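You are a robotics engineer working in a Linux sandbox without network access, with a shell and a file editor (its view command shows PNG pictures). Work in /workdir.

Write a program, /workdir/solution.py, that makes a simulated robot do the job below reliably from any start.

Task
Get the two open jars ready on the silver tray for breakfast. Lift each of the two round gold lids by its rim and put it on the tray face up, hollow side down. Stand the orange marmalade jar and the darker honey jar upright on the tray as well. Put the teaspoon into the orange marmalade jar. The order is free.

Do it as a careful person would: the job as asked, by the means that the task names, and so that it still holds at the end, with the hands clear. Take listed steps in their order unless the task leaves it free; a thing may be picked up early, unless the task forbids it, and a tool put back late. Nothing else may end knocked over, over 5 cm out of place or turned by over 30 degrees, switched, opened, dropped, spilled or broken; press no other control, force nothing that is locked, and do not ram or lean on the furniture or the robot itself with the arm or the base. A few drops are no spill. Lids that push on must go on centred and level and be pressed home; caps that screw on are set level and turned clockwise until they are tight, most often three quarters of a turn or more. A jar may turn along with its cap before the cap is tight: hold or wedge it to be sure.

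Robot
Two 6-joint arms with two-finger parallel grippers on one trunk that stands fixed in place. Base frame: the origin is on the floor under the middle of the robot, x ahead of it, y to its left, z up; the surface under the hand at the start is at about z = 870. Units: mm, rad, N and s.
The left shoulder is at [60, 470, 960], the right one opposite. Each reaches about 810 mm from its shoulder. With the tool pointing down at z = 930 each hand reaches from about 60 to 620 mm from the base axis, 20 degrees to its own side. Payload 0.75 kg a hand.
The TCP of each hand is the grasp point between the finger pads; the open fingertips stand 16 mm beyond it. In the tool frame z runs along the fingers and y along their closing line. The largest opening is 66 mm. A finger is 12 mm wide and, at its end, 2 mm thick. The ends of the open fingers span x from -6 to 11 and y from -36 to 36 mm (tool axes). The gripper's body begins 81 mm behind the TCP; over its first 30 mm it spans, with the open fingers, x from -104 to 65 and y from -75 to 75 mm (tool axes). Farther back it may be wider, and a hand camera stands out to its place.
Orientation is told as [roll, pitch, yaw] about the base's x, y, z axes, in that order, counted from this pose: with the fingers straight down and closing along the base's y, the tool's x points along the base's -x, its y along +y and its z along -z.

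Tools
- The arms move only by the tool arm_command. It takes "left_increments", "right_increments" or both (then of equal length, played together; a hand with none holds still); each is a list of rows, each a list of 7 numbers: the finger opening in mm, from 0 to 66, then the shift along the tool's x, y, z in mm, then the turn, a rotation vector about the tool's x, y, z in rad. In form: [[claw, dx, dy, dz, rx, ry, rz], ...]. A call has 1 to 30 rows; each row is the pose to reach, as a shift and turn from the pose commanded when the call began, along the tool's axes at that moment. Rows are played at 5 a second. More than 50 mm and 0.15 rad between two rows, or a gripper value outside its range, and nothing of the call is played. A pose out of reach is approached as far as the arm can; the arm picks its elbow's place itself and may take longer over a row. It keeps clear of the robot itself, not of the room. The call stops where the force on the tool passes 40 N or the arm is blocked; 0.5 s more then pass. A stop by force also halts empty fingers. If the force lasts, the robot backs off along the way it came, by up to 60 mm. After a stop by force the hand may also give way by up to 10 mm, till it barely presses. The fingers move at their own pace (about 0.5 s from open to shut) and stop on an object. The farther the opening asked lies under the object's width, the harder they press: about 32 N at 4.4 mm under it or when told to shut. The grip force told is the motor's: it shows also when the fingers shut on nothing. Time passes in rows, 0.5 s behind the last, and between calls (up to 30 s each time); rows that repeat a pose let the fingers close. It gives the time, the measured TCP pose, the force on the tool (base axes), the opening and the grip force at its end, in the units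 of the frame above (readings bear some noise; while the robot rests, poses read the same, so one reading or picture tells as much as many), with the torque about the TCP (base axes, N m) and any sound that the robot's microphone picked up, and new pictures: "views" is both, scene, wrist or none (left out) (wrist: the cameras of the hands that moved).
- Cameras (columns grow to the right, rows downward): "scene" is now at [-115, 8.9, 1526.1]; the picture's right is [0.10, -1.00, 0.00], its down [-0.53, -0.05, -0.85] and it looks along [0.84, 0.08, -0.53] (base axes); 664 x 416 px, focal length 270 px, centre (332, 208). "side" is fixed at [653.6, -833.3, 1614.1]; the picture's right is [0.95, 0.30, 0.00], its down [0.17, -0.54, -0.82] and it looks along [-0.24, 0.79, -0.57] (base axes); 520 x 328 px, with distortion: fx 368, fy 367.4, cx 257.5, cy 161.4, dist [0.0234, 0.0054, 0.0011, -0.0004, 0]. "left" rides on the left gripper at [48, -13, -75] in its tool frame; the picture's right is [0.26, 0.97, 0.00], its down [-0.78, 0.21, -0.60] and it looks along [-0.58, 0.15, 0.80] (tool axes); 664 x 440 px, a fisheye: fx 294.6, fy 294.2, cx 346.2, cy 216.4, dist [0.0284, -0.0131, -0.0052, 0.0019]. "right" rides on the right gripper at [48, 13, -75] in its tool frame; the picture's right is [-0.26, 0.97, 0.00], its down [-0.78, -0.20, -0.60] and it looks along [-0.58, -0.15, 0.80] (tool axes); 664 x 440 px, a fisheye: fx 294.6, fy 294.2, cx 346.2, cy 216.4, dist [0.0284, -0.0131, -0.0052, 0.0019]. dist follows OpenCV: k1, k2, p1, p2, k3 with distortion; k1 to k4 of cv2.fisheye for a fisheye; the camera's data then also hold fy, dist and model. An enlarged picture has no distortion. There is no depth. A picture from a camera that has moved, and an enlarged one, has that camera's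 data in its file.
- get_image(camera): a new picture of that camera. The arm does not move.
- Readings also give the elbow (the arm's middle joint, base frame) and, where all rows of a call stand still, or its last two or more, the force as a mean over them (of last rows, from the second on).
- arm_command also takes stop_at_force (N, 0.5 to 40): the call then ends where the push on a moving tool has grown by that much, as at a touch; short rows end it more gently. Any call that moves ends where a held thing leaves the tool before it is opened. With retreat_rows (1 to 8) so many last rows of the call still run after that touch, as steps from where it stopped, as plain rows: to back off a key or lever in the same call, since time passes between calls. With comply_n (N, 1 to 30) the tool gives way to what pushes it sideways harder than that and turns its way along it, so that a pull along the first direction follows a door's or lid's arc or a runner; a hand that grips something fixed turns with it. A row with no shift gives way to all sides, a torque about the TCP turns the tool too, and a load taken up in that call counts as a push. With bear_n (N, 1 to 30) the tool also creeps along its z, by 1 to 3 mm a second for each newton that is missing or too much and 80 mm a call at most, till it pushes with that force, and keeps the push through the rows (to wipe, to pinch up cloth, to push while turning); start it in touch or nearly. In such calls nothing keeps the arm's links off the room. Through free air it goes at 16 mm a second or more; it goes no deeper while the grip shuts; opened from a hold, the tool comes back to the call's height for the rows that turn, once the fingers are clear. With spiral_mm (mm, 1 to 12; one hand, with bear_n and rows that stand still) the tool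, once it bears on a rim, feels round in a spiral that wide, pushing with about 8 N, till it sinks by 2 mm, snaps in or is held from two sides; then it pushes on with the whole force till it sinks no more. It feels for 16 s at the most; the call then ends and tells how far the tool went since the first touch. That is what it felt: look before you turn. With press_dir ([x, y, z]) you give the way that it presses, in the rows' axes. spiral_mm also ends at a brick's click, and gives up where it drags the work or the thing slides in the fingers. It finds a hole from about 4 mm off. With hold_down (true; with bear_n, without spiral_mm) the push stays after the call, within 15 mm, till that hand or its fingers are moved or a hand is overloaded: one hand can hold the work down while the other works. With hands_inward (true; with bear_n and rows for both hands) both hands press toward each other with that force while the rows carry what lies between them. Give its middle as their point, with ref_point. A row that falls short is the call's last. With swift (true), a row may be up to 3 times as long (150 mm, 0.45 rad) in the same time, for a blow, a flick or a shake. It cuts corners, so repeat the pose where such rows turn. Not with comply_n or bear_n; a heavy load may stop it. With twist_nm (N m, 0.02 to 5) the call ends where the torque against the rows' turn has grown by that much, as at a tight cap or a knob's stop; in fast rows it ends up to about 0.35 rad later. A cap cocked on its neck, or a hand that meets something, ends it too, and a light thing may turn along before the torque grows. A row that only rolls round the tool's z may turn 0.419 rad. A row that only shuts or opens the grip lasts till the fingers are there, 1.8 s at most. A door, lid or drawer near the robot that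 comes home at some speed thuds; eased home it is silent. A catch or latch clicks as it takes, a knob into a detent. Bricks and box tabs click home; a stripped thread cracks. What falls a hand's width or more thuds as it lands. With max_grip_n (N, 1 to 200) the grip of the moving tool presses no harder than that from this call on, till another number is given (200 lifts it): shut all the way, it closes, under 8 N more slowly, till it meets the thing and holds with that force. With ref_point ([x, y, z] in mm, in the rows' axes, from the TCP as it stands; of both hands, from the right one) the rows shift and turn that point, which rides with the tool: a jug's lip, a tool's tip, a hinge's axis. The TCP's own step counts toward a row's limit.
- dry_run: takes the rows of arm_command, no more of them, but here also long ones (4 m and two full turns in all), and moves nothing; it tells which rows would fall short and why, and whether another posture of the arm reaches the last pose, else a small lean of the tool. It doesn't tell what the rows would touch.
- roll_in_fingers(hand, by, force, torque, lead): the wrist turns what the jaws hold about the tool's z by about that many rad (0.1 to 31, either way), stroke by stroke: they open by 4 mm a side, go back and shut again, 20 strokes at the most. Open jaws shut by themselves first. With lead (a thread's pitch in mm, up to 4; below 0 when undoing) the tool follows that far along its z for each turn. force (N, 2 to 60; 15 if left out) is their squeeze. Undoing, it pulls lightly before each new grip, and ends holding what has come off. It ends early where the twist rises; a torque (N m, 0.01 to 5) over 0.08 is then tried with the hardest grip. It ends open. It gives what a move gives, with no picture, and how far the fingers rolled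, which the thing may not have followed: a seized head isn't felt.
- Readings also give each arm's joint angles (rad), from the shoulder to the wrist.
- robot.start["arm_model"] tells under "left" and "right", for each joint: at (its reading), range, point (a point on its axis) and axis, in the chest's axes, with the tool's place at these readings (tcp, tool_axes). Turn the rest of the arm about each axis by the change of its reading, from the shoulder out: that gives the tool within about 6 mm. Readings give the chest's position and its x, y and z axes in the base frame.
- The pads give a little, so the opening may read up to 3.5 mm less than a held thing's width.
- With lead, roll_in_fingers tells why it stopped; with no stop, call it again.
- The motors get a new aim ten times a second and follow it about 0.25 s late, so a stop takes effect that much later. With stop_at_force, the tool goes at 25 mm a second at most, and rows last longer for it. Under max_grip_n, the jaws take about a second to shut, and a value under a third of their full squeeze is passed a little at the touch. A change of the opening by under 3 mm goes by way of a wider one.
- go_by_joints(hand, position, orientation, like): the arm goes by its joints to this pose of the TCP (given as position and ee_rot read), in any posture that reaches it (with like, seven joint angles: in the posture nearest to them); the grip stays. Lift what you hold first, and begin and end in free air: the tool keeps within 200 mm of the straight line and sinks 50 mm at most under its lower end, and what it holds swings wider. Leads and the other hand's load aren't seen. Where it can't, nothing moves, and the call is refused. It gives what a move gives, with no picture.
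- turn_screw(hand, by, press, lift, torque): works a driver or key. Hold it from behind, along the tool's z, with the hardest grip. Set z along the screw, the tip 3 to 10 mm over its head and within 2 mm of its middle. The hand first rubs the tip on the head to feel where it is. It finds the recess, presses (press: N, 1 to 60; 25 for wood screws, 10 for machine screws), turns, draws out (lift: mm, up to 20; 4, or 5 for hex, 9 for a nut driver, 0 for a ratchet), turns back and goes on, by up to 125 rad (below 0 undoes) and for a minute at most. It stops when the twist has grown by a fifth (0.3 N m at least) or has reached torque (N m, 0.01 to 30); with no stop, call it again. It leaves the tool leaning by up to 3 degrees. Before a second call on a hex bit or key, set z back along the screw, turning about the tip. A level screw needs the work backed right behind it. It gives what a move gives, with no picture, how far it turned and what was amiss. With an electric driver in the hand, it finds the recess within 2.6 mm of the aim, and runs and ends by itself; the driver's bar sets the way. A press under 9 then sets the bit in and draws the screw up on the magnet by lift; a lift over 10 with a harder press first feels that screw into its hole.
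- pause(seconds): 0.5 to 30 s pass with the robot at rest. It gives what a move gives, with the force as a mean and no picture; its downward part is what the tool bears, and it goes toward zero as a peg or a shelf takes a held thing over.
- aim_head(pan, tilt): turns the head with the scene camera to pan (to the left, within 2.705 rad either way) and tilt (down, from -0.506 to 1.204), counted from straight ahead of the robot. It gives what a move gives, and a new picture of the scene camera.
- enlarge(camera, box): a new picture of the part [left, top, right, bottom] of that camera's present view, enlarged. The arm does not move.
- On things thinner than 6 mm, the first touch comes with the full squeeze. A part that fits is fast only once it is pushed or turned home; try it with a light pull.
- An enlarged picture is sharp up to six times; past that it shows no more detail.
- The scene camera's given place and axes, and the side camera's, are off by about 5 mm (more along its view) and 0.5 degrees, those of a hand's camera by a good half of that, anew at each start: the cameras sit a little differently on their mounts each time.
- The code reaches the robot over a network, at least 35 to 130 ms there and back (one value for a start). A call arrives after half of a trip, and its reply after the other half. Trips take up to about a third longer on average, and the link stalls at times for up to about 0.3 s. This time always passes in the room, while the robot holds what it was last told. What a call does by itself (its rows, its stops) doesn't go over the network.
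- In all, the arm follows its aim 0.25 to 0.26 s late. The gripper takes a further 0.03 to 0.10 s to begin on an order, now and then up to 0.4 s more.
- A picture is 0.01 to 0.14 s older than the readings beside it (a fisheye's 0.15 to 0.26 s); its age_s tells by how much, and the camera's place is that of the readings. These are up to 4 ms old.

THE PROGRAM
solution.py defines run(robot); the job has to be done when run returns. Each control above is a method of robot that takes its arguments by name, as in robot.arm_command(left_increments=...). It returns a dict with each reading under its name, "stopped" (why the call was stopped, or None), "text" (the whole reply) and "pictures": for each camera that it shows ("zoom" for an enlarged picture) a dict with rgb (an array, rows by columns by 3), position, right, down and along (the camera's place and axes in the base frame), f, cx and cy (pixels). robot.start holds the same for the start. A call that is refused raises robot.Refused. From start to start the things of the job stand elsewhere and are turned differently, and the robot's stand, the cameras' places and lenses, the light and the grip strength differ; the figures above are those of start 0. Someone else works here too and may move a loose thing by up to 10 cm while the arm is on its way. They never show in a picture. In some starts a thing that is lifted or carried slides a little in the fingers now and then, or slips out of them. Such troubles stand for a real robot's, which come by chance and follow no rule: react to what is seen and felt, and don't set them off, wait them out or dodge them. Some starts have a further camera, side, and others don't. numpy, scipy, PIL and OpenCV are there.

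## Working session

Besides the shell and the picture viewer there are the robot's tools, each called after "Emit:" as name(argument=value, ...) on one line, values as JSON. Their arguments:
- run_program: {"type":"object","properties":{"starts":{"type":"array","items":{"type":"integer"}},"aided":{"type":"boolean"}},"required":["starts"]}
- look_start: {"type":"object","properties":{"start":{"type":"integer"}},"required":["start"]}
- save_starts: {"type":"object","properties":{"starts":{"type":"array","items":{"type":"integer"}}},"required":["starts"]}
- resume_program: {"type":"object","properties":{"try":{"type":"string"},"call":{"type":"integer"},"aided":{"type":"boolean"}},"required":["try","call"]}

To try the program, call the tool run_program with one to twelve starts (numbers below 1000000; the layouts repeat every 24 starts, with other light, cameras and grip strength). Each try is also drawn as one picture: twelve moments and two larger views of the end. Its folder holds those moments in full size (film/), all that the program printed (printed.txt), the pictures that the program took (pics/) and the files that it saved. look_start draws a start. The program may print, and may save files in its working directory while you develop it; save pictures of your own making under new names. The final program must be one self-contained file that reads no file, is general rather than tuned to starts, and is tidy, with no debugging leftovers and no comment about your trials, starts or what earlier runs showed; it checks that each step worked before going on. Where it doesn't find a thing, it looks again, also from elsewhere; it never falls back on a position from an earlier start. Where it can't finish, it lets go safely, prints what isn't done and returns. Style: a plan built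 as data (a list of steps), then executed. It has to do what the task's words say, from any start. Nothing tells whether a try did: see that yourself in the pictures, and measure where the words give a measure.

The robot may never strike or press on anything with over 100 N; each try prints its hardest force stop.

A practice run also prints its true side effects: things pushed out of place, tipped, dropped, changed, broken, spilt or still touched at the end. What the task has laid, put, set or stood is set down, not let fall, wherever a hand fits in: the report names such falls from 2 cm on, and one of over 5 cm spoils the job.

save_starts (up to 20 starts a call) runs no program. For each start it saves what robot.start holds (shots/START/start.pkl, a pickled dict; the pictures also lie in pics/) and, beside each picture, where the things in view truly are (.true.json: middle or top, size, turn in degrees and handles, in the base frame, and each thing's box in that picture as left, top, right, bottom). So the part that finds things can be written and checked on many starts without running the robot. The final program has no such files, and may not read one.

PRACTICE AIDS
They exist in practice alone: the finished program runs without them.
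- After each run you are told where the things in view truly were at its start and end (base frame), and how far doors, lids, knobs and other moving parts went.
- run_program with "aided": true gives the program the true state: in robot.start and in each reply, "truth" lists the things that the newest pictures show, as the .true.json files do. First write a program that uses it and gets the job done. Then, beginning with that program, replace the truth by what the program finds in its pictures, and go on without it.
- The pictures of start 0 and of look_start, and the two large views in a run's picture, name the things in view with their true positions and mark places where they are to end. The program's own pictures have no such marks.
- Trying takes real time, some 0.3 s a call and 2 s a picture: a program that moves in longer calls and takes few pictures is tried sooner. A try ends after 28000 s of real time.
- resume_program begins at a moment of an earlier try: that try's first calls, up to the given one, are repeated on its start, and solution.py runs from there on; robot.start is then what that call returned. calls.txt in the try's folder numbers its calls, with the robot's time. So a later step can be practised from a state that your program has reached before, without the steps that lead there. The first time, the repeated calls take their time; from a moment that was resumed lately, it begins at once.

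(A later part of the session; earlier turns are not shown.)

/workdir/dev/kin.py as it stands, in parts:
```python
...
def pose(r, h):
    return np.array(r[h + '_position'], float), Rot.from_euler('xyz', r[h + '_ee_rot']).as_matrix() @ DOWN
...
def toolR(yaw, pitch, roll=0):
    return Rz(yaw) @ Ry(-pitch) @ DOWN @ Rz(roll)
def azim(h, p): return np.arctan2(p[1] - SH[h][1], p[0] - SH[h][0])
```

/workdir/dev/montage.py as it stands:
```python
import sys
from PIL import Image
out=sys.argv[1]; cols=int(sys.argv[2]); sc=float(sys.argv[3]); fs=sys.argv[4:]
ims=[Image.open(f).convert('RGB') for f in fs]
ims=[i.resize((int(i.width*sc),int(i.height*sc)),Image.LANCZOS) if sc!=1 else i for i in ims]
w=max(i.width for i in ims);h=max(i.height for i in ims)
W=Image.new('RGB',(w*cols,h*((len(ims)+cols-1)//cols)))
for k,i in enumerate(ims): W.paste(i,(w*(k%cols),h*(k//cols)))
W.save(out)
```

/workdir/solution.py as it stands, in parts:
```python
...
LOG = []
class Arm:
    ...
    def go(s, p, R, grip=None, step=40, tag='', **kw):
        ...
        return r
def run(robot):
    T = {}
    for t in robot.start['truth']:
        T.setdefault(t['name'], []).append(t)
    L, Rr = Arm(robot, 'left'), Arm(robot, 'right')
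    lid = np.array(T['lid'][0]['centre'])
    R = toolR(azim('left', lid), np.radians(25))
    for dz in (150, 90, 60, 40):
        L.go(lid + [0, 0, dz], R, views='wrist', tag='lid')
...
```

```bash
cd /workdir; head -45 runs/004_start0/printed.txt | cut -c1-190; ls runs/004_start0/pics/*.png; cd runs/004_start0/pics; python3 /workdir/dev/montage.py /workdir/dev/m.png 3 0.85 $(ls *.png | grep -v ^000 | sed -n '1p;2p;4p;5p;7p;8p;10p;11p;13p;16p;18p;19p')
```

```text
lid left [ 470.  356. 1027.] dp [-0.2 -0.3  2.6] dR [-0.001  0.006  0.003] dq [  0.198   2.573 -14.056  -3.     16.222  -0.   ] F [4.0, -2.1, 6.3] None
lid left [470. 356. 967.] dp [0.  0.2 6. ] dR [-0.003 -0.001  0.003] dq [  2.198  -6.067 -12.616  -3.     16.423  -0.   ] F [2.1, -0.1, 7.3] None
lid left [470. 356. 937.] dp [-0.5  0.5  5.9] dR [-0.005 -0.     0.004] dq [ 2.198 -9.776 -9.448 -3.    16.964 -0.   ] F [0.0, -1.0, 6.1] None
lid left [470. 356. 917.] dp [-1.4  0.7  5.2] dR [-0.005 -0.     0.002] dq [  2.198 -12.861  -1.784  -7.     13.385   5.   ] F [1.4, -1.8, 6.5] None
 left [470. 356. 937.] dp [ -5.1   1.4 -12.1] dR [0.005 0.036 0.   ] dq [ 2.198 22.224  8.552 -7.     9.964  5.   ] F [0.5, -0.6, -8.9] None
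step left [471. 356. 937.] dp [ -5.5   1.4 -11.2] dR [0.005 0.036 0.002] dq [ 1.415 17.353  8.235 -6.457  9.152  3.86 ] F [-0.6, -1.3, -7.8] None
step left [472. 356. 937.] dp [-4.8  1.  -9. ] dR [0.003 0.029 0.002] dq [ 0.636 14.483  6.925 -5.919 10.331  2.728] F [-2.8, 0.1, -7.6] None
step left [473. 356. 937.] dp [-4.7  0.8 -7.8] dR [0.003 0.028 0.002] dq [-0.138 11.613  7.624 -5.384  9.501  1.603] F [-4.6, 1.8, -6.2] None
step left [474. 356. 937.] dp [-5.1  0.6 -6.9] dR [0.002 0.025 0.002] dq [-0.909  8.744  9.331 -4.854  8.662  0.486] F [-4.9, 0.1, -5.6] None
step left [476. 356. 937.] dp [-4.8  0.7 -4.4] dR [0.001 0.02  0.002] dq [-0.436  3.007  7.769 -3.806  9.957  2.276] F [-7.0, 0.2, -3.7] None
step left [480. 356. 937.] dp [-4.2  0.6  0.9] dR [-0.002  0.008  0.003] dq [-0.441 -8.462  6.743 -4.758 10.441  2.947] F [-12.4, 2.3, -2.5] None
step left [479. 356. 937.] dp [-3.   0.7  1. ] dR [-0.002  0.008  0.002] dq [ 2.304 -5.595  2.987 -5.264 11.333  4.018] F [-5.9, 2.4, -0.7] None
step left [478. 356. 937.] dp [-2.   0.6  0.9] dR [-0.002  0.008  0.002] dq [ 3.053 -2.728 -0.761 -5.774 12.217  5.097] F [-1.7, 0.3, 0.7] None
step left [477. 356. 937.] dp [-1.1  0.7  0.8] dR [-0.002  0.008  0.002] dq [ 3.806  0.139 -4.5   -6.288 13.092  6.183] F [2.2, -0.4, 1.7] None
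step left [476. 356. 937.] dp [-0.9  1.  -0.1] dR [-0.002  0.011  0.002] dq [ 2.564  3.007 -6.231 -6.806 13.957  7.276] F [7.1, -2.4, 3.1] None
step left [474. 356. 937.] dp [-0.7  1.1 -2.3] dR [-0.     0.016  0.004] dq [ 4.091  8.744 -6.669 -7.854 15.662  5.486] F [9.2, -1.3, 1.0] None
step left [472. 356. 937.] dp [ 0.2  1.3 -3.1] dR [0.    0.018 0.004] dq [  5.636  14.483 -10.075  -8.919  15.331   7.728] F [10.8, -1.9, 2.3] None
step left [470. 356. 937.] dp [-0.9  1.8 -6.8] dR [0.001 0.029 0.004] dq [  6.198  20.224  -7.448 -10.     16.964   9.   ] F [14.1, -2.8, -1.3] None
step left [470. 357. 937.] dp [-1.1  0.8 -6.9] dR [0.001 0.029 0.002] dq [ 3.371 19.018 -8.465 -8.038 15.185  4.881] F [13.9, -2.3, 0.0] None
step left [470. 358. 937.] dp [-1.3 -0.2 -6.9] dR [0.003 0.028 0.004] dq [ 0.539 19.804 -7.472 -6.072 15.397  0.755] F [12.7, -3.6, -1.7] None
step left [470. 359. 937.] dp [-1.9 -0.1 -7.5] dR [0.003 0.028 0.002] dq [-1.297 20.582 -5.467 -4.102 13.602 -0.379] F [13.4, -4.8, -0.9] None
step left [470. 360. 937.] dp [-1.8  0.  -7.7] dR [0.003 0.028 0.002] dq [-0.137 21.353 -6.452 -4.128 13.799  0.479] F [11.0, -3.7, -1.9] None
step left [470. 362. 937.] dp [-1.1  0.2 -7.6] dR [0.003 0.028 0.002] dq [ 1.169 20.869 -8.388 -4.168 14.169  1.174] F [13.1, -4.6, -0.9] None
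step left [470. 366. 937.] dp [-0.7 -0.4 -7.6] dR [0.004 0.027 0.001] dq [ -0.269  23.803 -10.128  -4.205  14.815   2.478] F [13.8, -4.3, -0.6] None
step left [470. 365. 937.] dp [-1.   0.6 -8.2] dR [0.003 0.029 0.002] dq [ 2.597 23.082 -7.209 -6.201 14.665  4.662] F [15.2, -3.5, -1.1] None
step left [470. 364. 937.] dp [-1.2  1.4 -8.1] dR [0.003 0.029 0.004] dq [ 5.458 21.352 -4.28  -8.193 14.508  6.84 ] F [10.9, -1.4, -3.1] None
step left [470. 363. 937.] dp [-1.8  1.4 -7.9] dR [0.002 0.03  0.004] dq [ 5.316 20.614 -3.339 -7.182 14.343  4.01 ] F [9.3, -0.1, -4.1] None
step left [470. 362. 937.] dp [-2.2  1.4 -8. ] dR [0.002 0.03  0.004] dq [ 4.169 19.869 -2.388 -7.168 13.169  3.174] F [9.6, -1.1, -3.5] None
step left [470. 360. 937.] dp [-2.3  2.1 -7.7] dR [0.001 0.028 0.004] dq [ 6.863 18.353 -0.452 -9.128 13.799  6.479] F [5.3, -0.4, -3.2] None
step left [470. 358. 937.] dp [-2.7  2.4 -7.7] dR [0.001 0.028 0.004] dq [  7.539  14.804   1.528 -10.072  12.397   7.755] F [2.4, 0.5, -3.4] None
step left [470. 356. 937.] dp [-3.5  2.1 -7.3] dR [0.001 0.028 0.004] dq [ 6.198 13.224  3.552 -9.    11.964  7.   ] F [3.5, 0.7, -2.7] None
step left [470. 356. 938.] dp [-3.5  2.  -8.1] dR [0.001 0.027 0.003] dq [ 6.198 14.768  3.329 -9.     8.643  7.   ] F [4.3, 0.8, -6.1] None
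step left [470. 356. 939.] dp [-3.5  2.  -8.8] dR [0.001 0.029 0.003] dq [ 6.198 16.301  5.117 -9.     6.322  7.   ] F [-0.5, 0.0, -6.3] None
step left [470. 356. 940.] dp [-3.9  2.1 -9.7] dR [0.002 0.031 0.003] dq [ 4.198 17.824  6.915 -9.     7.001  7.   ] F [2.0, 0.6, -6.1] None
step left [470. 356. 941.] dp [ -4.2   2.2 -10.5] dR [0.002 0.032 0.003] dq [ 4.198 17.336  6.723 -9.     6.68   7.   ] F [1.1, 0.8, -7.1] None
step left [470. 356. 943.] dp [ -4.4   1.9 -11.4] dR [0.003 0.036 0.003] dq [ 4.198 20.329  7.371 -9.     7.039  7.   ] F [-0.2, 0.2, -9.0] None
step left [470. 356. 947.] dp [ -4.5   2.  -12.5] dR [0.004 0.039 0.003] dq [ 4.198 23.188  7.792 -9.     7.759  7.   ] F [1.0, -1.3, -8.9] None
step left [470. 356. 946.] dp [ -4.1   1.9 -10.9] dR [0.003 0.037 0.003] dq [ 4.198 21.74   3.922 -9.    11.079  7.   ] F [5.5, -1.3, -6.4] None
step left [470. 356. 945.] dp [-4.   1.8 -9.6] dR [0.003 0.035 0.002] dq [ 4.198 18.28   2.061 -9.    14.399  7.   ] F [5.4, -0.4, -5.5] None
step left [470. 356. 944.] dp [-3.7  1.8 -8.3] dR [0.003 0.034 0.002] dq [ 4.198 16.81   0.211 -9.    17.719  7.   ] F [7.5, -2.4, -2.3] None
step left [470. 356. 943.] dp [-2.8  1.7 -6.6] dR [0.003 0.029 0.004] dq [ 4.198 15.329 -1.629 -9.    16.039  7.   ] F [7.5, -2.7, -0.6] None
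step left [470. 356. 941.] dp [-2.1  1.4 -4.3] dR [0.002 0.023 0.004] dq [ 4.198 12.336 -5.277 -9.    17.68   7.   ] F [8.9, -2.5, -0.9] None
step left [470. 356. 939.] dp [-0.7  1.2 -1.7] dR [-0.     0.017  0.004] dq [ 4.198  7.301 -6.883 -9.    15.322  7.   ] F [6.3, -2.2, 1.5] None
step left [470. 356. 937.] dp [-1.1  1.2 -1. ] dR [-0.001  0.013  0.004] dq [ 4.198  4.224 -5.448 -9.    14.964  7.   ] F [6.9, -1.6, 3.3] None
 left [ 470.  356. 1077.] dp [  0.6   0.  -12.4] dR [0.003 0.037 0.003] dq [ 2.198 25.747  3.088 -5.     7.905 -0.   ] F [1.1, 0.4, -8.6] None
runs/004_start0/pics/000_left.png
runs/004_start0/pics/000_right.png
runs/004_start0/pics/000_scene.png
runs/004_start0/pics/000_side.png
runs/004_start0/pics/001_left.png
runs/004_start0/pics/002_left.png
runs/004_start0/pics/003_left.png
runs/004_start0/pics/004_left.png
runs/004_start0/pics/055_left.png
runs/004_start0/pics/056_left.png
runs/004_start0/pics/057_left.png
runs/004_start0/pics/059_left.png
runs/004_start0/pics/060_left.png
runs/004_start0/pics/061_left.png
runs/004_start0/pics/064_right.png
runs/004_start0/pics/065_right.png
runs/004_start0/pics/066_right.png
runs/004_start0/pics/068_right.png
runs/004_start0/pics/069_right.png
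runs/004_start0/pics/070_right.png
runs/004_start0/pics/071_side.png
runs/004_start0/pics/072_zoom.png
runs/004_start0/pics/073_zoom.png
```

View /workdir/dev/m.png

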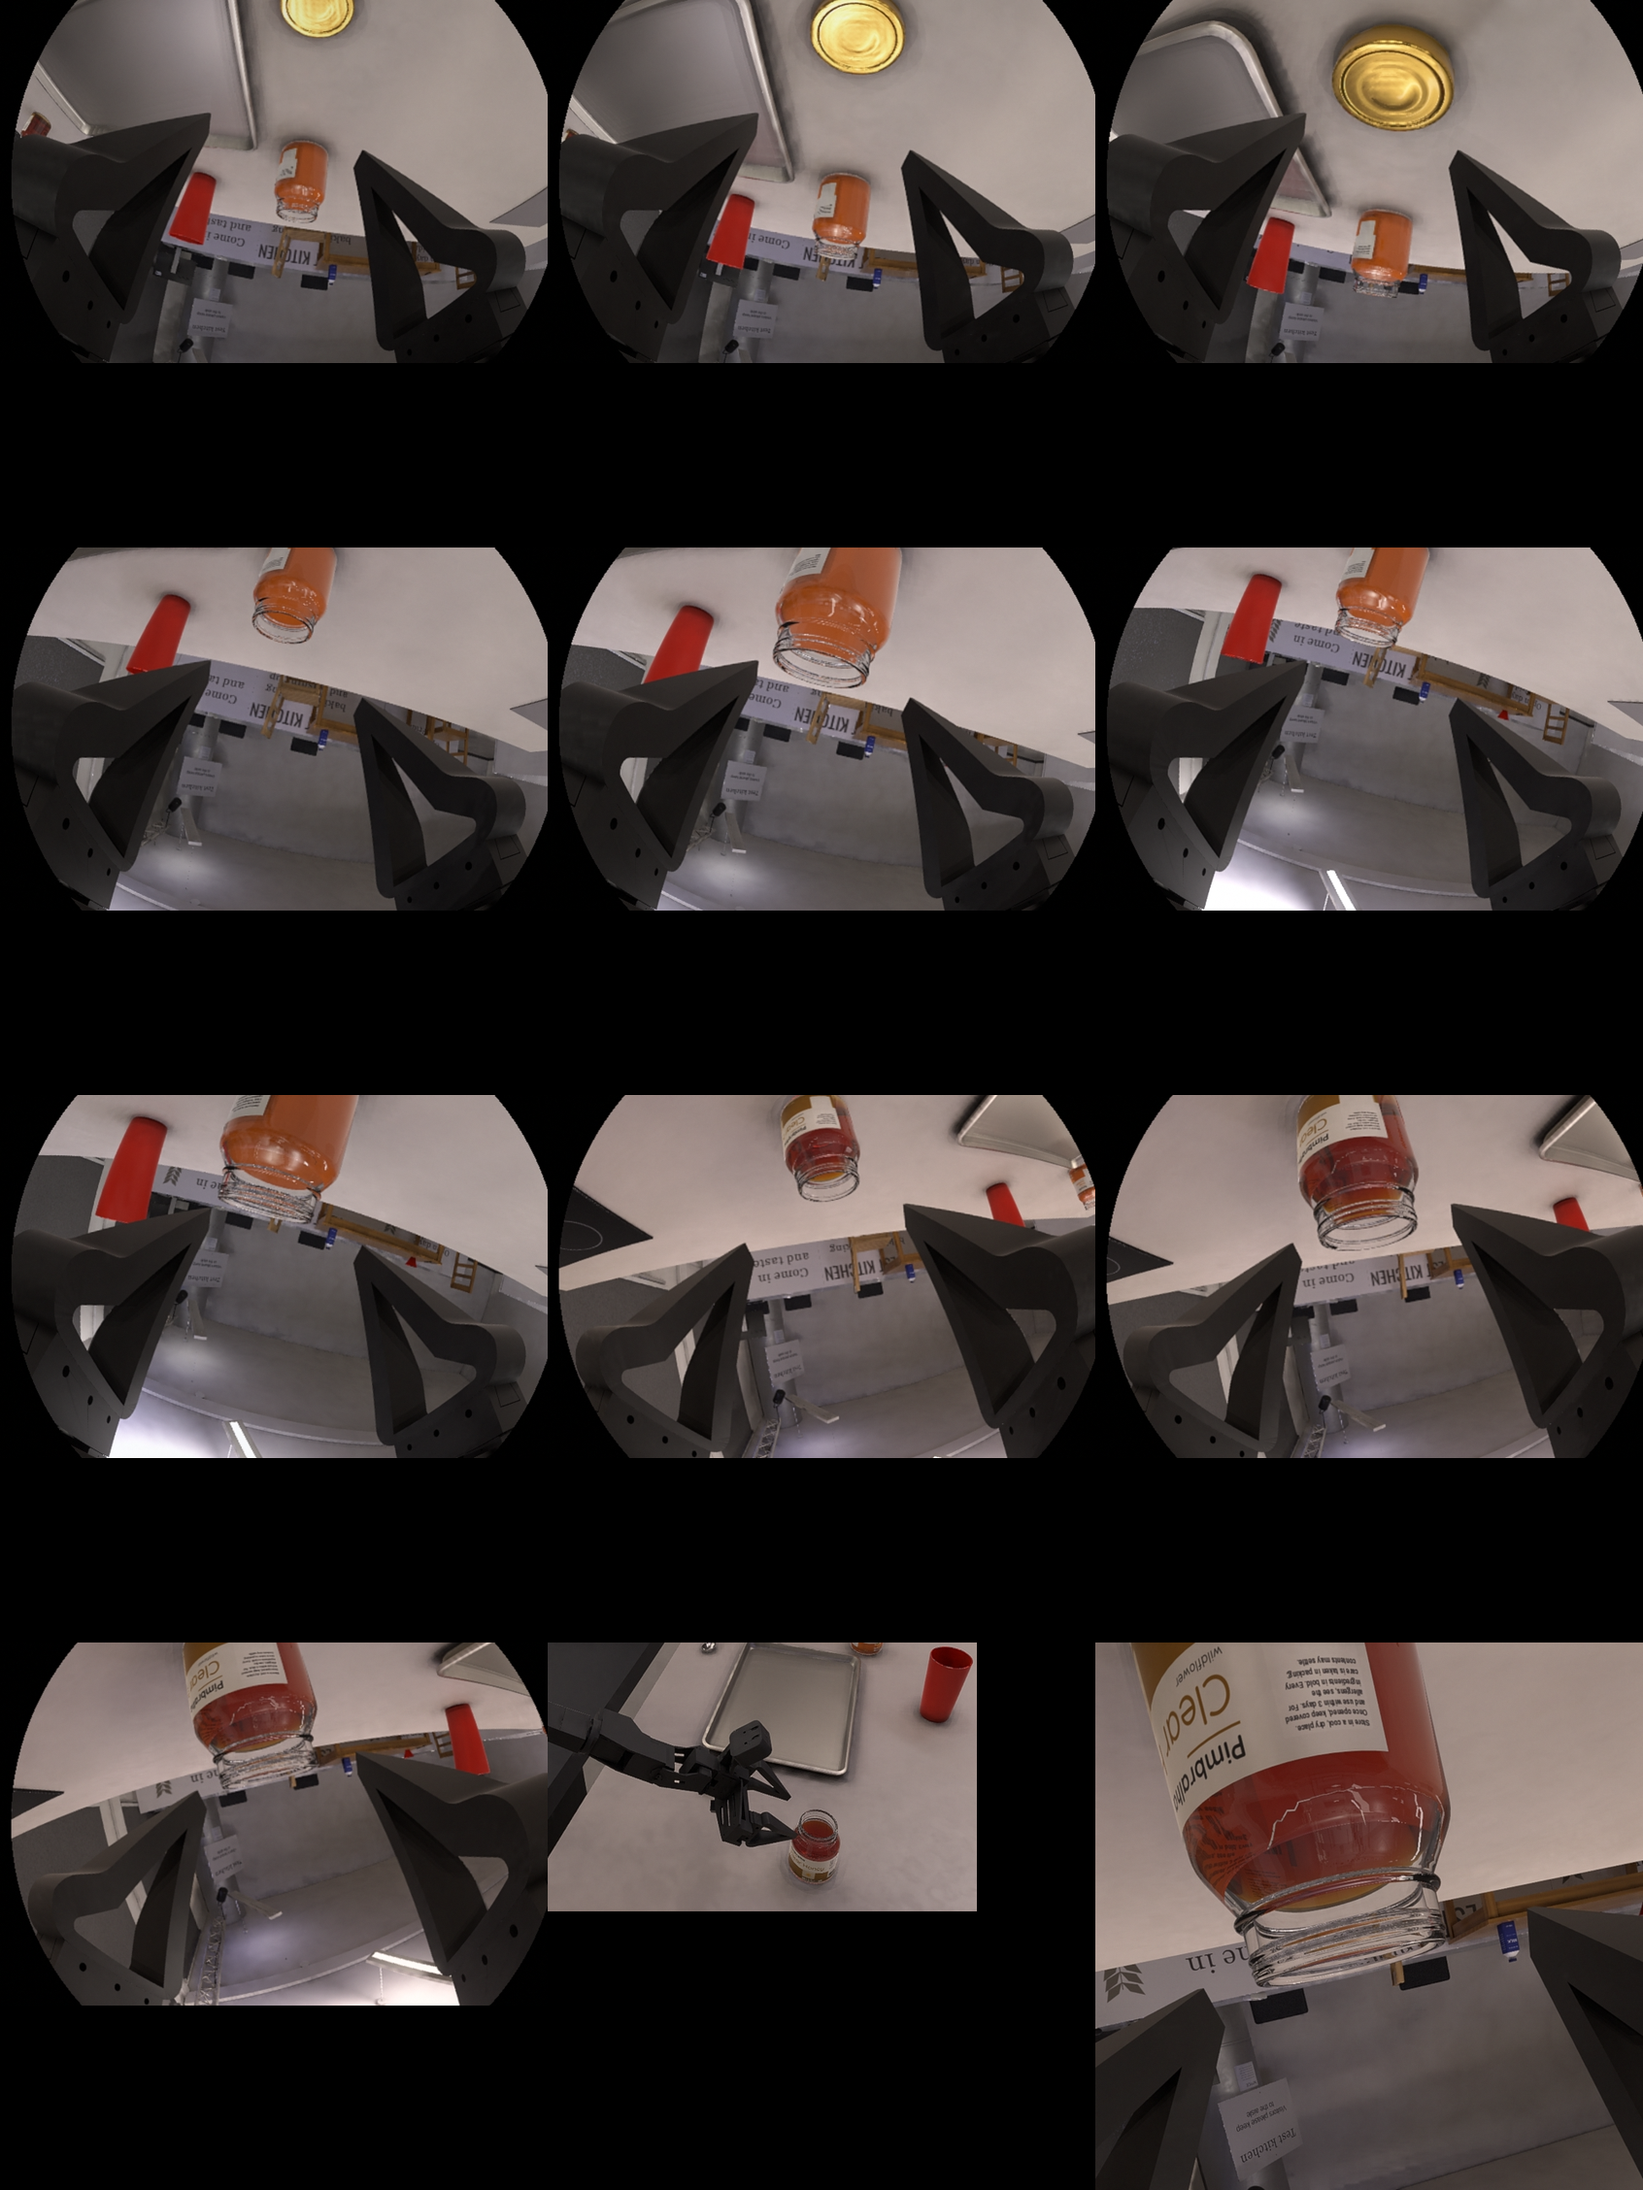

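```bash
cd /workdir; python3 - <<'E'
s=open('solution.py').read()
head=s[:s.index('def run(robot)')]
open('dev/head0.py','w').write(head)
open('solution.py','w').write(head+'''
import cv2
def proj(p, X):
    d = np.atleast_2d(np.asarray(X, float)) - p['position']
    c = np.stack([d @ p['right'], d @ p['down'], d @ p['along']], -1)
    r = np.hypot(c[:, 0], c[:, 1]); th = np.arctan2(r, c[:, 2])
    if p.get('model') == 'fisheye':
        k = p['dist']; g = th * (1 + k[0]*th**2 + k[1]*th**4 + k[2]*th**6 + k[3]*th**8)
    else: g = np.tan(th)
    return np.stack([p['cx'] + p['f']*g*c[:, 0]/r, p['cy'] + p.get('fy', p['f'])*g*c[:, 1]/r], -1)
def zoom(robot, cam, p, X, rad):
    u, v = proj(p, X)[0]; h = p['f'] * rad / np.linalg.norm(np.array(X) - p['position'])
    H, W = p['rgb'].shape[:2]
    box = [int(max(0, u - h)), int(max(0, v - h)), int(min(W, u + h)), int(min(H, v + h))]
    r = robot.enlarge(camera=cam, box=box)
    print(box, r['text'], {k: (v if k != 'rgb' else v.shape) for k, v in r['pictures']['zoom'].items()})
def run(robot):
    T = {}
    for t in robot.start['truth']:
        T.setdefault(t['name'], []).append(t)
    L, Rr = Arm(robot, 'left'), Arm(robot, 'right')
    for A, name in ((L, 'orange marmalade jar'), (Rr, 'honey jar')):
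        jar = np.array(T[name][0]['centre'])
        az = azim(A.h, jar); u = np.array([np.cos(az), np.sin(az), 0])
        R = toolR(az, np.radians(45))
        c = jar - u * 130; c[2] = 1050
        A.go(c, R)
        c[2] = 930
        r = A.go(c, R, views='wrist')
        zoom(robot, A.h, r['pictures'][A.h], jar, 70)
        c[2] = 1050
        A.go(c, R)
    sp = np.array(T['teaspoon'][0]['centre'])
    az = azim('left', sp); u = np.array([np.cos(az), np.sin(az), 0])
    R = toolR(az, np.radians(45))
    c = sp - u * 70; c[2] = 1000
    L.go(c, R)
    c[2] = 895
    r = L.go(c, R, views='wrist')
    zoom(robot, 'left', r['pictures']['left'], sp, 85)
    c = sp + u * 60; c[2] = 1000
    R = toolR(az, 0)
    L.go(c - u * 130, R)
    r = L.go(c - u * 110 - [0, 0, 20], R, views='wrist')
    zoom(robot, 'left', r['pictures']['left'], sp, 85)
    R = toolR(0, 0, np.pi / 2)
    c = np.array([300, 150, 1100.])
    r = L.go(c, R, views='scene')
    zoom(robot, 'scene', r['pictures']['scene'], c + [0, 0, 60], 130)
    r = L.go(c, toolR(0, 0, 0), views='scene')
    zoom(robot, 'scene', r['pictures']['scene'], c + [0, 0, 60], 130)
    r = L.go(c, toolR(0, 0, 0), grip=10, views='wrist')
    pickle.dump(LOG, open('log.pkl', 'wb'))
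''')
E
```

```text
(no output)
```

Emit:
run_program(starts=[10], aided=true)

```text
start 10: the program ran to its end; ended at 27 s after 19 calls; force stops 0; side effects: none; picture: runs/005_start10/film.png
truly, at the start (base frame, mm): lid middle [470.0, 355.0, 877.0], turned -180.0 degrees; baking tray middle [571.0, 110.0, 879.0], turned -87.0 degrees; lid middle [470.0, -165.0, 877.0], turned -180.0 degrees; honey jar middle [653.0, -224.0, 918.0], turned 177.0 degrees; orange marmalade jar middle [638.0, 389.0, 921.0], turned -83.0 degrees; teaspoon middle [321.0, 130.0, 877.0], turned 21.0 degrees
truly, at the end (base frame, mm): lid middle [470.0, 355.0, 877.0], turned -180.0 degrees; baking tray middle [571.0, 110.0, 879.0], turned -87.0 degrees; lid middle [470.0, -165.0, 877.0], turned -180.0 degrees; honey jar middle [653.0, -224.0, 918.0], turned 177.0 degrees; orange marmalade jar middle [638.0, 389.0, 921.0], turned -83.0 degrees; teaspoon middle [350.0, 172.0, 877.0], turned 26.0 degrees
truly, parts that move: island upper wide drawer slides from 0 (shut) to 430 (open) mm: 0 at the start, 0 to 0 on the way, 0 at the end
 (664, 664, 3)}
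 right [ 532.922 -273.813 1050.   ] dp [ -1.722  -0.587 -21.9  ] dR [-0.022  0.04   0.005] dq [ 0.767 29.955 16.505 -3.     0.346 -5.   ] F [0.7, -0.9, -10.7] None
 left [ 278.376  185.526 1000.   ] dp [-0.376  1.374  2.9  ] dR [0.007 0.006 0.003] dq [  1.096  -4.161 -11.266   2.     25.232  -3.   ] F [3.9, -3.2, 5.8] None
 left [278.376 185.526 895.   ] dp [-1.376  0.874  5.8  ] dR [-0.001  0.002  0.002] dq [ -1.904 -22.841  -2.631 -21.     27.277  16.   ] F [1.6, -0.1, 8.7] None
[180, 31, 484, 335] 1.70 times; it has an f, cx and cy of its own {'position': array([213.4, 247.1, 919.6]), 'right': array([ 0.654,  0.734, -0.183]), 'down': array([0.242, 0.026, 0.97 ]), 'along': array([ 0.716, -0.679, -0.161]), 'f': 502.1, 'cx': 370.2, 'cy': 419.1, 'age_s': 0.246, 'rgb': (664, 664, 3)}
 left [ 278.376  185.526 1000.   ] dp [-2.476  3.074  1.4  ] dR [-0.    -0.003  0.003] dq [ -1.904 -13.019  12.045   2.     -0.618  -3.   ] F [-8.8, 9.9, -7.5] None
 left [290.554 169.662 980.   ] dp [-3.054  4.138  0.9  ] dR [0.007 0.003 0.002] dq [  0.096 -11.243  11.267   2.      7.384  -2.   ] F [-8.0, 10.3, -2.3] None
[204, 63, 446, 305] 2.34 times; it has an f, cx and cy of its own {'position': array([ 247.7,  203.6, 1056. ]), 'right': array([0.609, 0.793, 0.004]), 'down': array([ 0.638, -0.494,  0.591]), 'along': array([ 0.47 , -0.357, -0.807]), 'f': 690.3, 'cx': 397.4, 'cy': 431.0, 'age_s': 0.253, 'rgb': (664, 664, 3)}
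 left [ 300.  150. 1100.] dp [-0.6  2.5  1. ] dR [0.002 0.    0.009] dq [ 2.295 -4.645  4.777  2.     2.275 -4.501] F [-9.4, 13.9, -10.6] None
[137, 94, 290, 247] 2.72 times; it has an f, cx and cy of its own {'position': array([-124.5,   -6.2, 1504.7]), 'right': array([-0.075, -0.997,  0.   ]), 'down': array([-0.72 ,  0.054, -0.692]), 'along': array([ 0.69 , -0.052, -0.722]), 'f': 912.3, 'cx': 654.2, 'cy': 310.0, 'age_s': 0.075, 'rgb': (416, 664, 3)}
 left [ 300.  150. 1100.] dp [-0.9  1.7  1.7] dR [ 0.003  0.003 -0.007] dq [ 0.295 -1.645 -2.223 -2.     9.275  7.295] F [-4.4, 6.9, -2.7] None
[137, 94, 290, 247] 2.72 times; it has an f, cx and cy of its own {'position': array([-124.5,   -6.2, 1504.7]), 'right': array([-0.075, -0.997,  0.   ]), 'down': array([-0.72 ,  0.054, -0.692]), 'along': array([ 0.69 , -0.052, -0.722]), 'f': 912.3, 'cx': 654.2, 'cy': 310.0, 'age_s': 0.079, 'rgb': (416, 664, 3)}
 left [ 300.  150. 1100.] dp [-0.9  1.7  1.5] dR [ 0.004  0.003 -0.002] dq [ 0.295 -1.645 -2.223 -2.     9.275  2.295] F [-1.6, 1.6, 1.0] None
```

```bash
cd /workdir/runs/005_start10/pics; ls *.png; python3 /workdir/dev/montage.py /workdir/dev/m.png 3 0.9 *zoom.png
```

```text
000_left.png
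000_right.png
000_scene.png
000_side.png
002_left.png
003_zoom.png
007_right.png
008_zoom.png
012_left.png
013_zoom.png
016_left.png
017_zoom.png
018_scene.png
019_zoom.png
020_scene.png
021_zoom.png
022_left.png
```

View /workdir/dev/m.png

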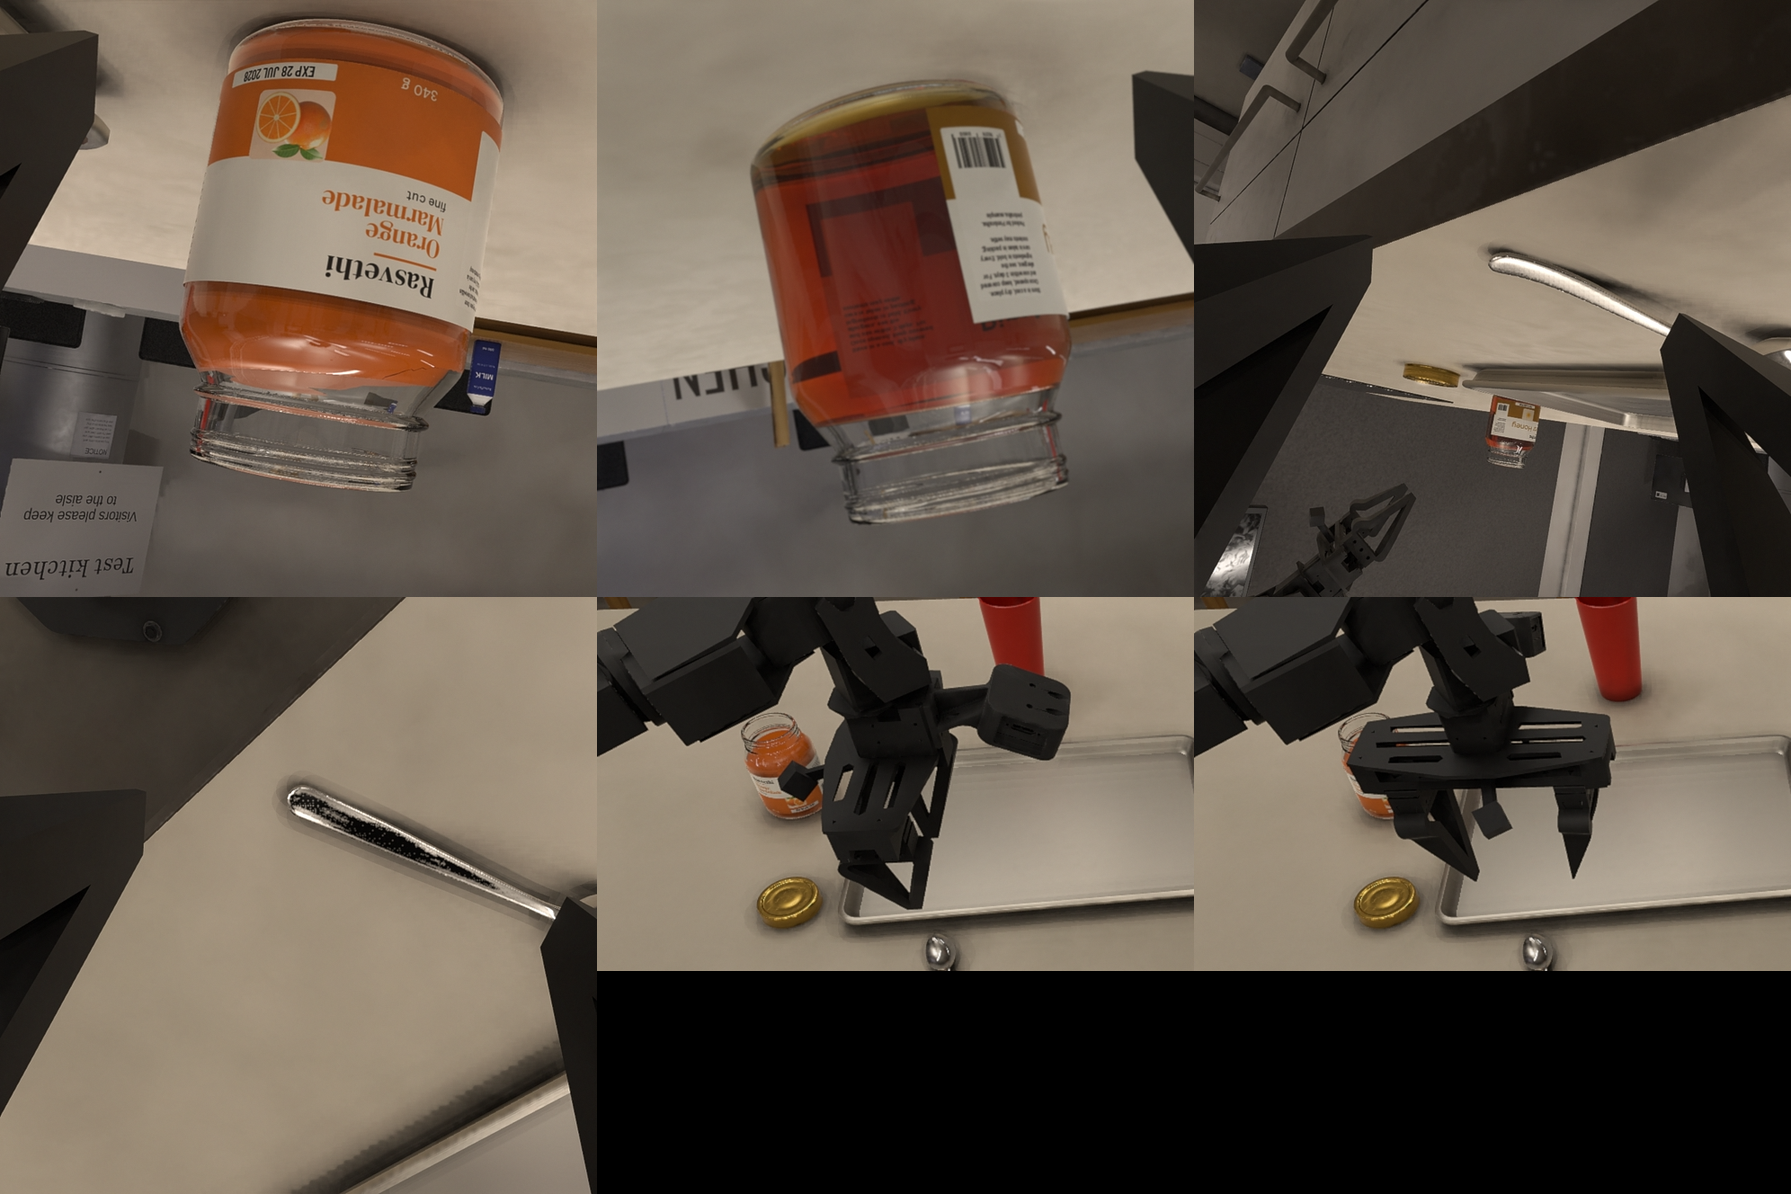

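```bash
cd /workdir; cat > dev/vis.py <<'E'
import json, numpy as np, cv2
from PIL import Image
from scipy.spatial.transform import Rotation as Rot
def load(path):
    p = json.load(open(path[:-4] + '.json'))
    p = {k: np.array(v) if isinstance(v, list) else v for k, v in p.items()}
    p['rgb'] = np.array(Image.open(path).convert('RGB'))
    return p
def axes(p): 
    u,s,v=np.linalg.svd(np.stack([p['right'], p['down'], p['along']], 1)); return u@v
def pix(p, c):
    r = np.maximum(np.hypot(c[..., 0], c[..., 1]),1e-9); th = np.arctan2(r, c[..., 2])
    if p.get('model') == 'fisheye':
        k = p['dist']; g = th * (1 + k[0]*th**2 + k[1]*th**4 + k[2]*th**6 + k[3]*th**8)
    else: g = np.tan(np.minimum(th,1.5))
    return np.stack([p['cx'] + p['f']*g*c[..., 0]/r, p['cy'] + p.get('fy', p['f'])*g*c[..., 1]/r], -1)
def ray(p, uv):
    uv=np.asarray(uv,float)
    x=(uv[...,0]-p['cx'])/p['f']; y=(uv[...,1]-p['cy'])/p.get('fy',p['f']); g=np.maximum(np.hypot(x,y),1e-9)
    if p.get('model') == 'fisheye':
        k=p['dist']; th=g.copy()
        for _ in range(10): th=g/(1 + k[0]*th**2 + k[1]*th**4 + k[2]*th**6 + k[3]*th**8)
    else: th=np.arctan(g)
    return np.stack([np.sin(th)*x/g,np.sin(th)*y/g,np.cos(th)],-1)
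def proj(p, X): return pix(p, (np.asarray(X, float) - p['position']) @ axes(p))
E
cat > dev/prof.py <<'E'
import sys; sys.path.insert(0,'dev')
from vis import *
from scipy.optimize import least_squares
out=[]
for f,c,r,H,side,base in (('003',(638,389),36,103,[(221,66),(207,165),(186,290),(502,135),(489,220),(473,325)],[(350,19),(280,24),(420,34),(470,58)]),
                ('008',(653,-224),35,96,[(751-597,170),(764-597,260),(783-597,360),(1033-597,140),(1055-597,240),(1068-597,310)],[(900-597,82),(840-597,96),(960-597,82),(790-597,122)])):
    p=load(f'runs/005_start10/pics/{f}_zoom.png')
    A=axes(p); ds=ray(p,np.array(side)/0.9)@A.T; db=ray(p,np.array(base)/0.9)@A.T
    def res(x):
        Q=Rot.from_rotvec([x[3],x[4],0]).as_matrix(); o=p['position']+x[:3]
        d=ds@Q.T; v=np.array(c)-o[:2]
        e=np.abs(d[:,0]*v[1]-d[:,1]*v[0])/np.hypot(d[:,0],d[:,1])-r
        d=db@Q.T; X=o+d*((871-o[2])/d[:,2])[:,None]
        return np.r_[e,(np.hypot(X[:,0]-c[0],X[:,1]-c[1])-(r-3))*0.5,x[:3]*0.005,x[3:]*1]
    x=least_squares(res,np.zeros(5)).x; print(x[:3],np.degrees(x[3:]),res(x).round(2))
    Q=Rot.from_rotvec([x[3],x[4],0]).as_matrix(); o=p['position']+x[:3]
    v=o[:2]-c; D=np.hypot(*v); u=v/D; w=np.array([-u[1],u[0]])
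    S=9
    s,z=np.meshgrid(np.arange(-42*S,42*S)/S,110-np.arange(0,115*S)/S)
    cs=np.abs(s)/D
    X=np.concatenate([np.array(c)+(np.abs(s)*cs)[...,None]*u+(s*np.sqrt(1-cs**2))[...,None]*w,870+z[...,None]],-1)
    uv=pix(p,(X-o)@Q@A).astype(np.float32)
    im=cv2.remap(p['rgb'],uv[...,0],uv[...,1],cv2.INTER_CUBIC)
    im=np.clip(im*1.3,0,255).astype(np.uint8)
    for k in range(-40,41,5):
        im[::6,int((k+42)*S)]=(0,255,255) if k%10==0 else (0,120,255)
    for k in range(0,111,5):
        im[int((110-k)*S),::6]=(0,255,255) if k%10==0 else (0,120,255)
        cv2.putText(im,str(k),(int(42*S),int((110-k)*S)),0,0.5,(255,255,0))
    out.append(im); print('eye height',o[2]-870,D)
Image.fromarray(np.hstack(out)).save('dev/m.png')
E
python3 dev/prof.py
```

```text
[ 1.44617734 -6.33817088 -4.87658652] [ 2.57409876 -3.966181  ] [ 0.45 -0.18 -0.18  0.37  0.01 -0.4   0.35 -0.52  0.17 -0.2   0.01 -0.03
 -0.02  0.04 -0.07]
eye height 78.12341347639062 216.09761195271278
[ 9.01137527 -3.73529769 -0.0137558 ] [-1.49522394  1.34371893] [ 0.1   0.36 -0.44  0.24  0.18 -0.39  0.22  0.28 -0.35 -0.32  0.05 -0.02
 -0.   -0.03  0.02]
eye height 81.68624420019557 211.8504332199032
```

View /workdir/dev/m.png

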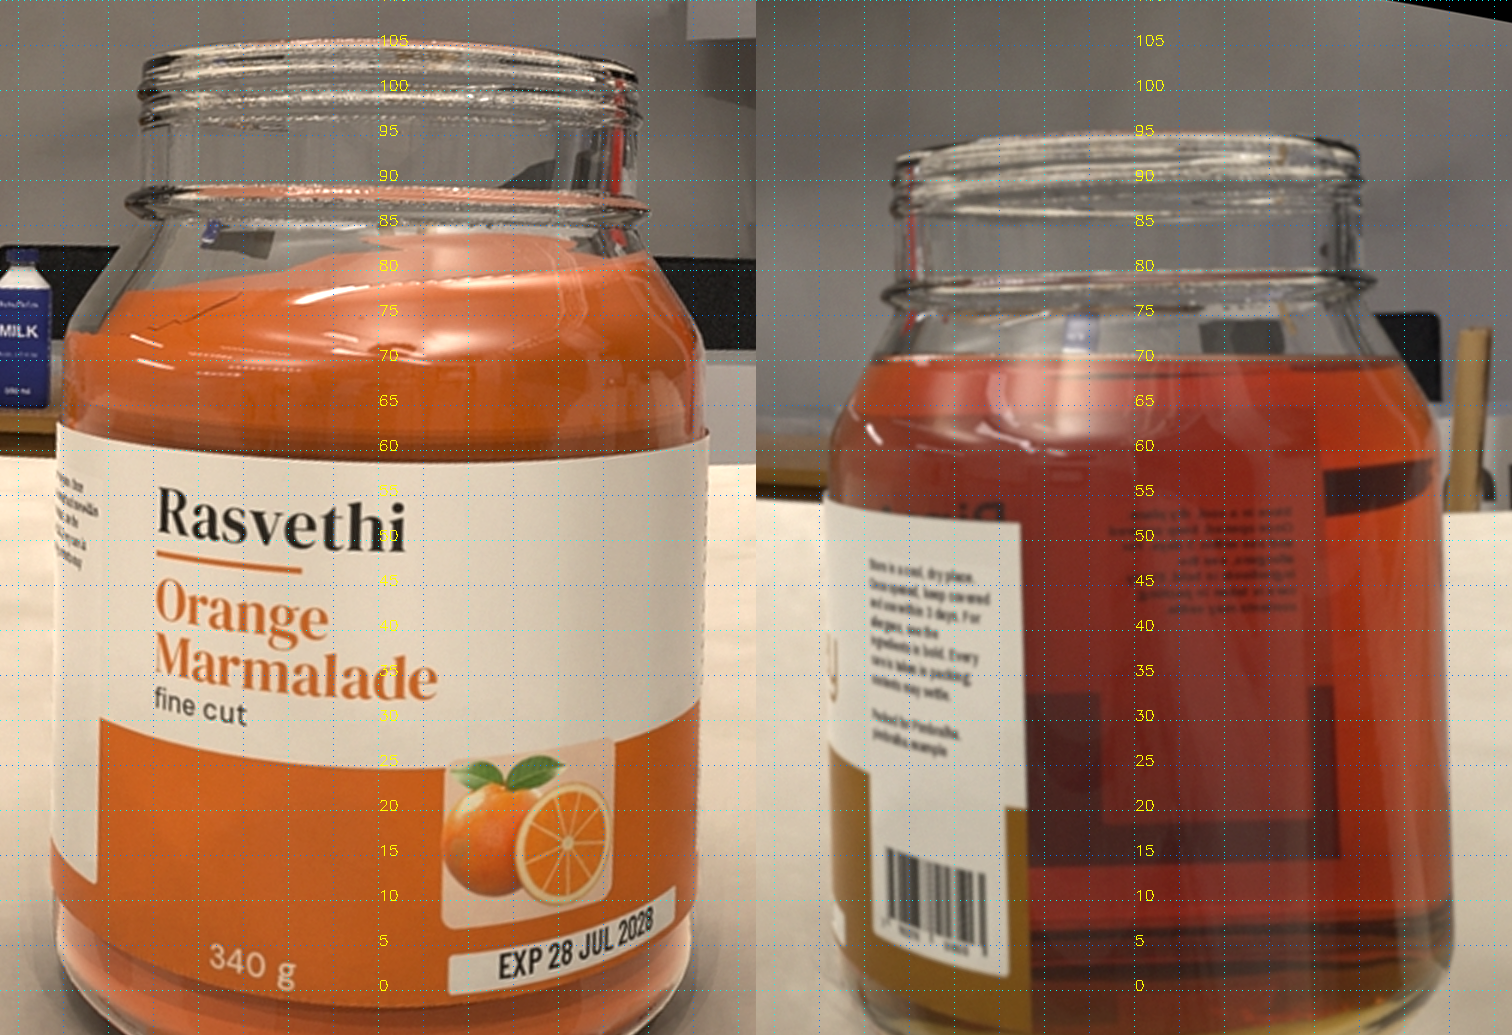

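```bash
cd /workdir; cat > dev/fing.py <<'E'
import sys,pickle; sys.path.insert(0,'dev')
from vis import *
from kin import *
rows=[]
for h in ('left','right'):
    row=[]
    for s in (1,4,5,9):
        d=pickle.load(open(f'shots/{s}/start.pkl','rb')); p=d['pictures'][h]
        P,R=pose(d,h); w=d[h+'_gripper_width']
        print(h,s,(R.T@(p['position']-P)).round(1),(R.T@axes(p)).round(3).tolist(),p['f'],p['cx'],p['cy'],w)
        K=2; im=cv2.resize(np.clip(p['rgb']*1.6,0,255).astype(np.uint8),None,fx=K,fy=K,interpolation=cv2.INTER_CUBIC)
        for sg in (-1,1):
            pts=np.array([[6,sg*w/2,-10],[6,sg*w/2,16],[-6,sg*w/2,16],[-6,sg*w/2,-10]])
            uv=(proj(p,P+pts@R.T)+0.5)*K-0.5
            cv2.polylines(im,[np.round(uv*16).astype(np.int32)],False,(0,255,0),1,cv2.LINE_AA,4)
        c=proj(p,P+R[:,2]*12)*K
        row.append(im[int(c[1])-110:int(c[1])+150,int(c[0])-330:int(c[0])+330])
    rows.append(np.vstack(row))
Image.fromarray(np.hstack(rows)).save('dev/m.png')
E
python3 dev/fing.py
```

```text
left 1 [ 47.7 -12.6 -74.7] [[0.257, -0.776, -0.576], [0.966, 0.206, 0.153], [-0.0, -0.596, 0.803]] 294.6 346.2 216.4 66.1
left 4 [ 48.4 -13.2 -74.8] [[0.256, -0.776, -0.576], [0.967, 0.204, 0.154], [-0.002, -0.596, 0.803]] 294.6 346.2 216.4 65.8
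left 5 [ 47.7 -13.  -74.7] [[0.256, -0.776, -0.577], [0.967, 0.204, 0.154], [-0.001, -0.597, 0.802]] 294.6 346.2 216.4 65.9
left 9 [ 47.9 -12.9 -74.8] [[0.258, -0.776, -0.576], [0.966, 0.207, 0.153], [0.001, -0.596, 0.803]] 294.6 346.2 216.4 65.8
right 1 [ 47.4  12.  -73.5] [[-0.255, -0.776, -0.577], [0.967, -0.205, -0.151], [-0.001, -0.596, 0.803]] 294.6 346.2 216.4 66.2
right 4 [ 48.7  12.4 -73.8] [[-0.256, -0.776, -0.577], [0.967, -0.205, -0.152], [-0.001, -0.597, 0.802]] 294.6 346.2 216.4 66.0
right 5 [ 47.5  12.4 -73.9] [[-0.256, -0.774, -0.579], [0.967, -0.206, -0.152], [-0.002, -0.599, 0.801]] 294.6 346.2 216.4 66.1
right 9 [ 48.3  12.3 -73.8] [[-0.255, -0.776, -0.577], [0.967, -0.205, -0.152], [0.0, -0.597, 0.803]] 294.6 346.2 216.4 65.8
```

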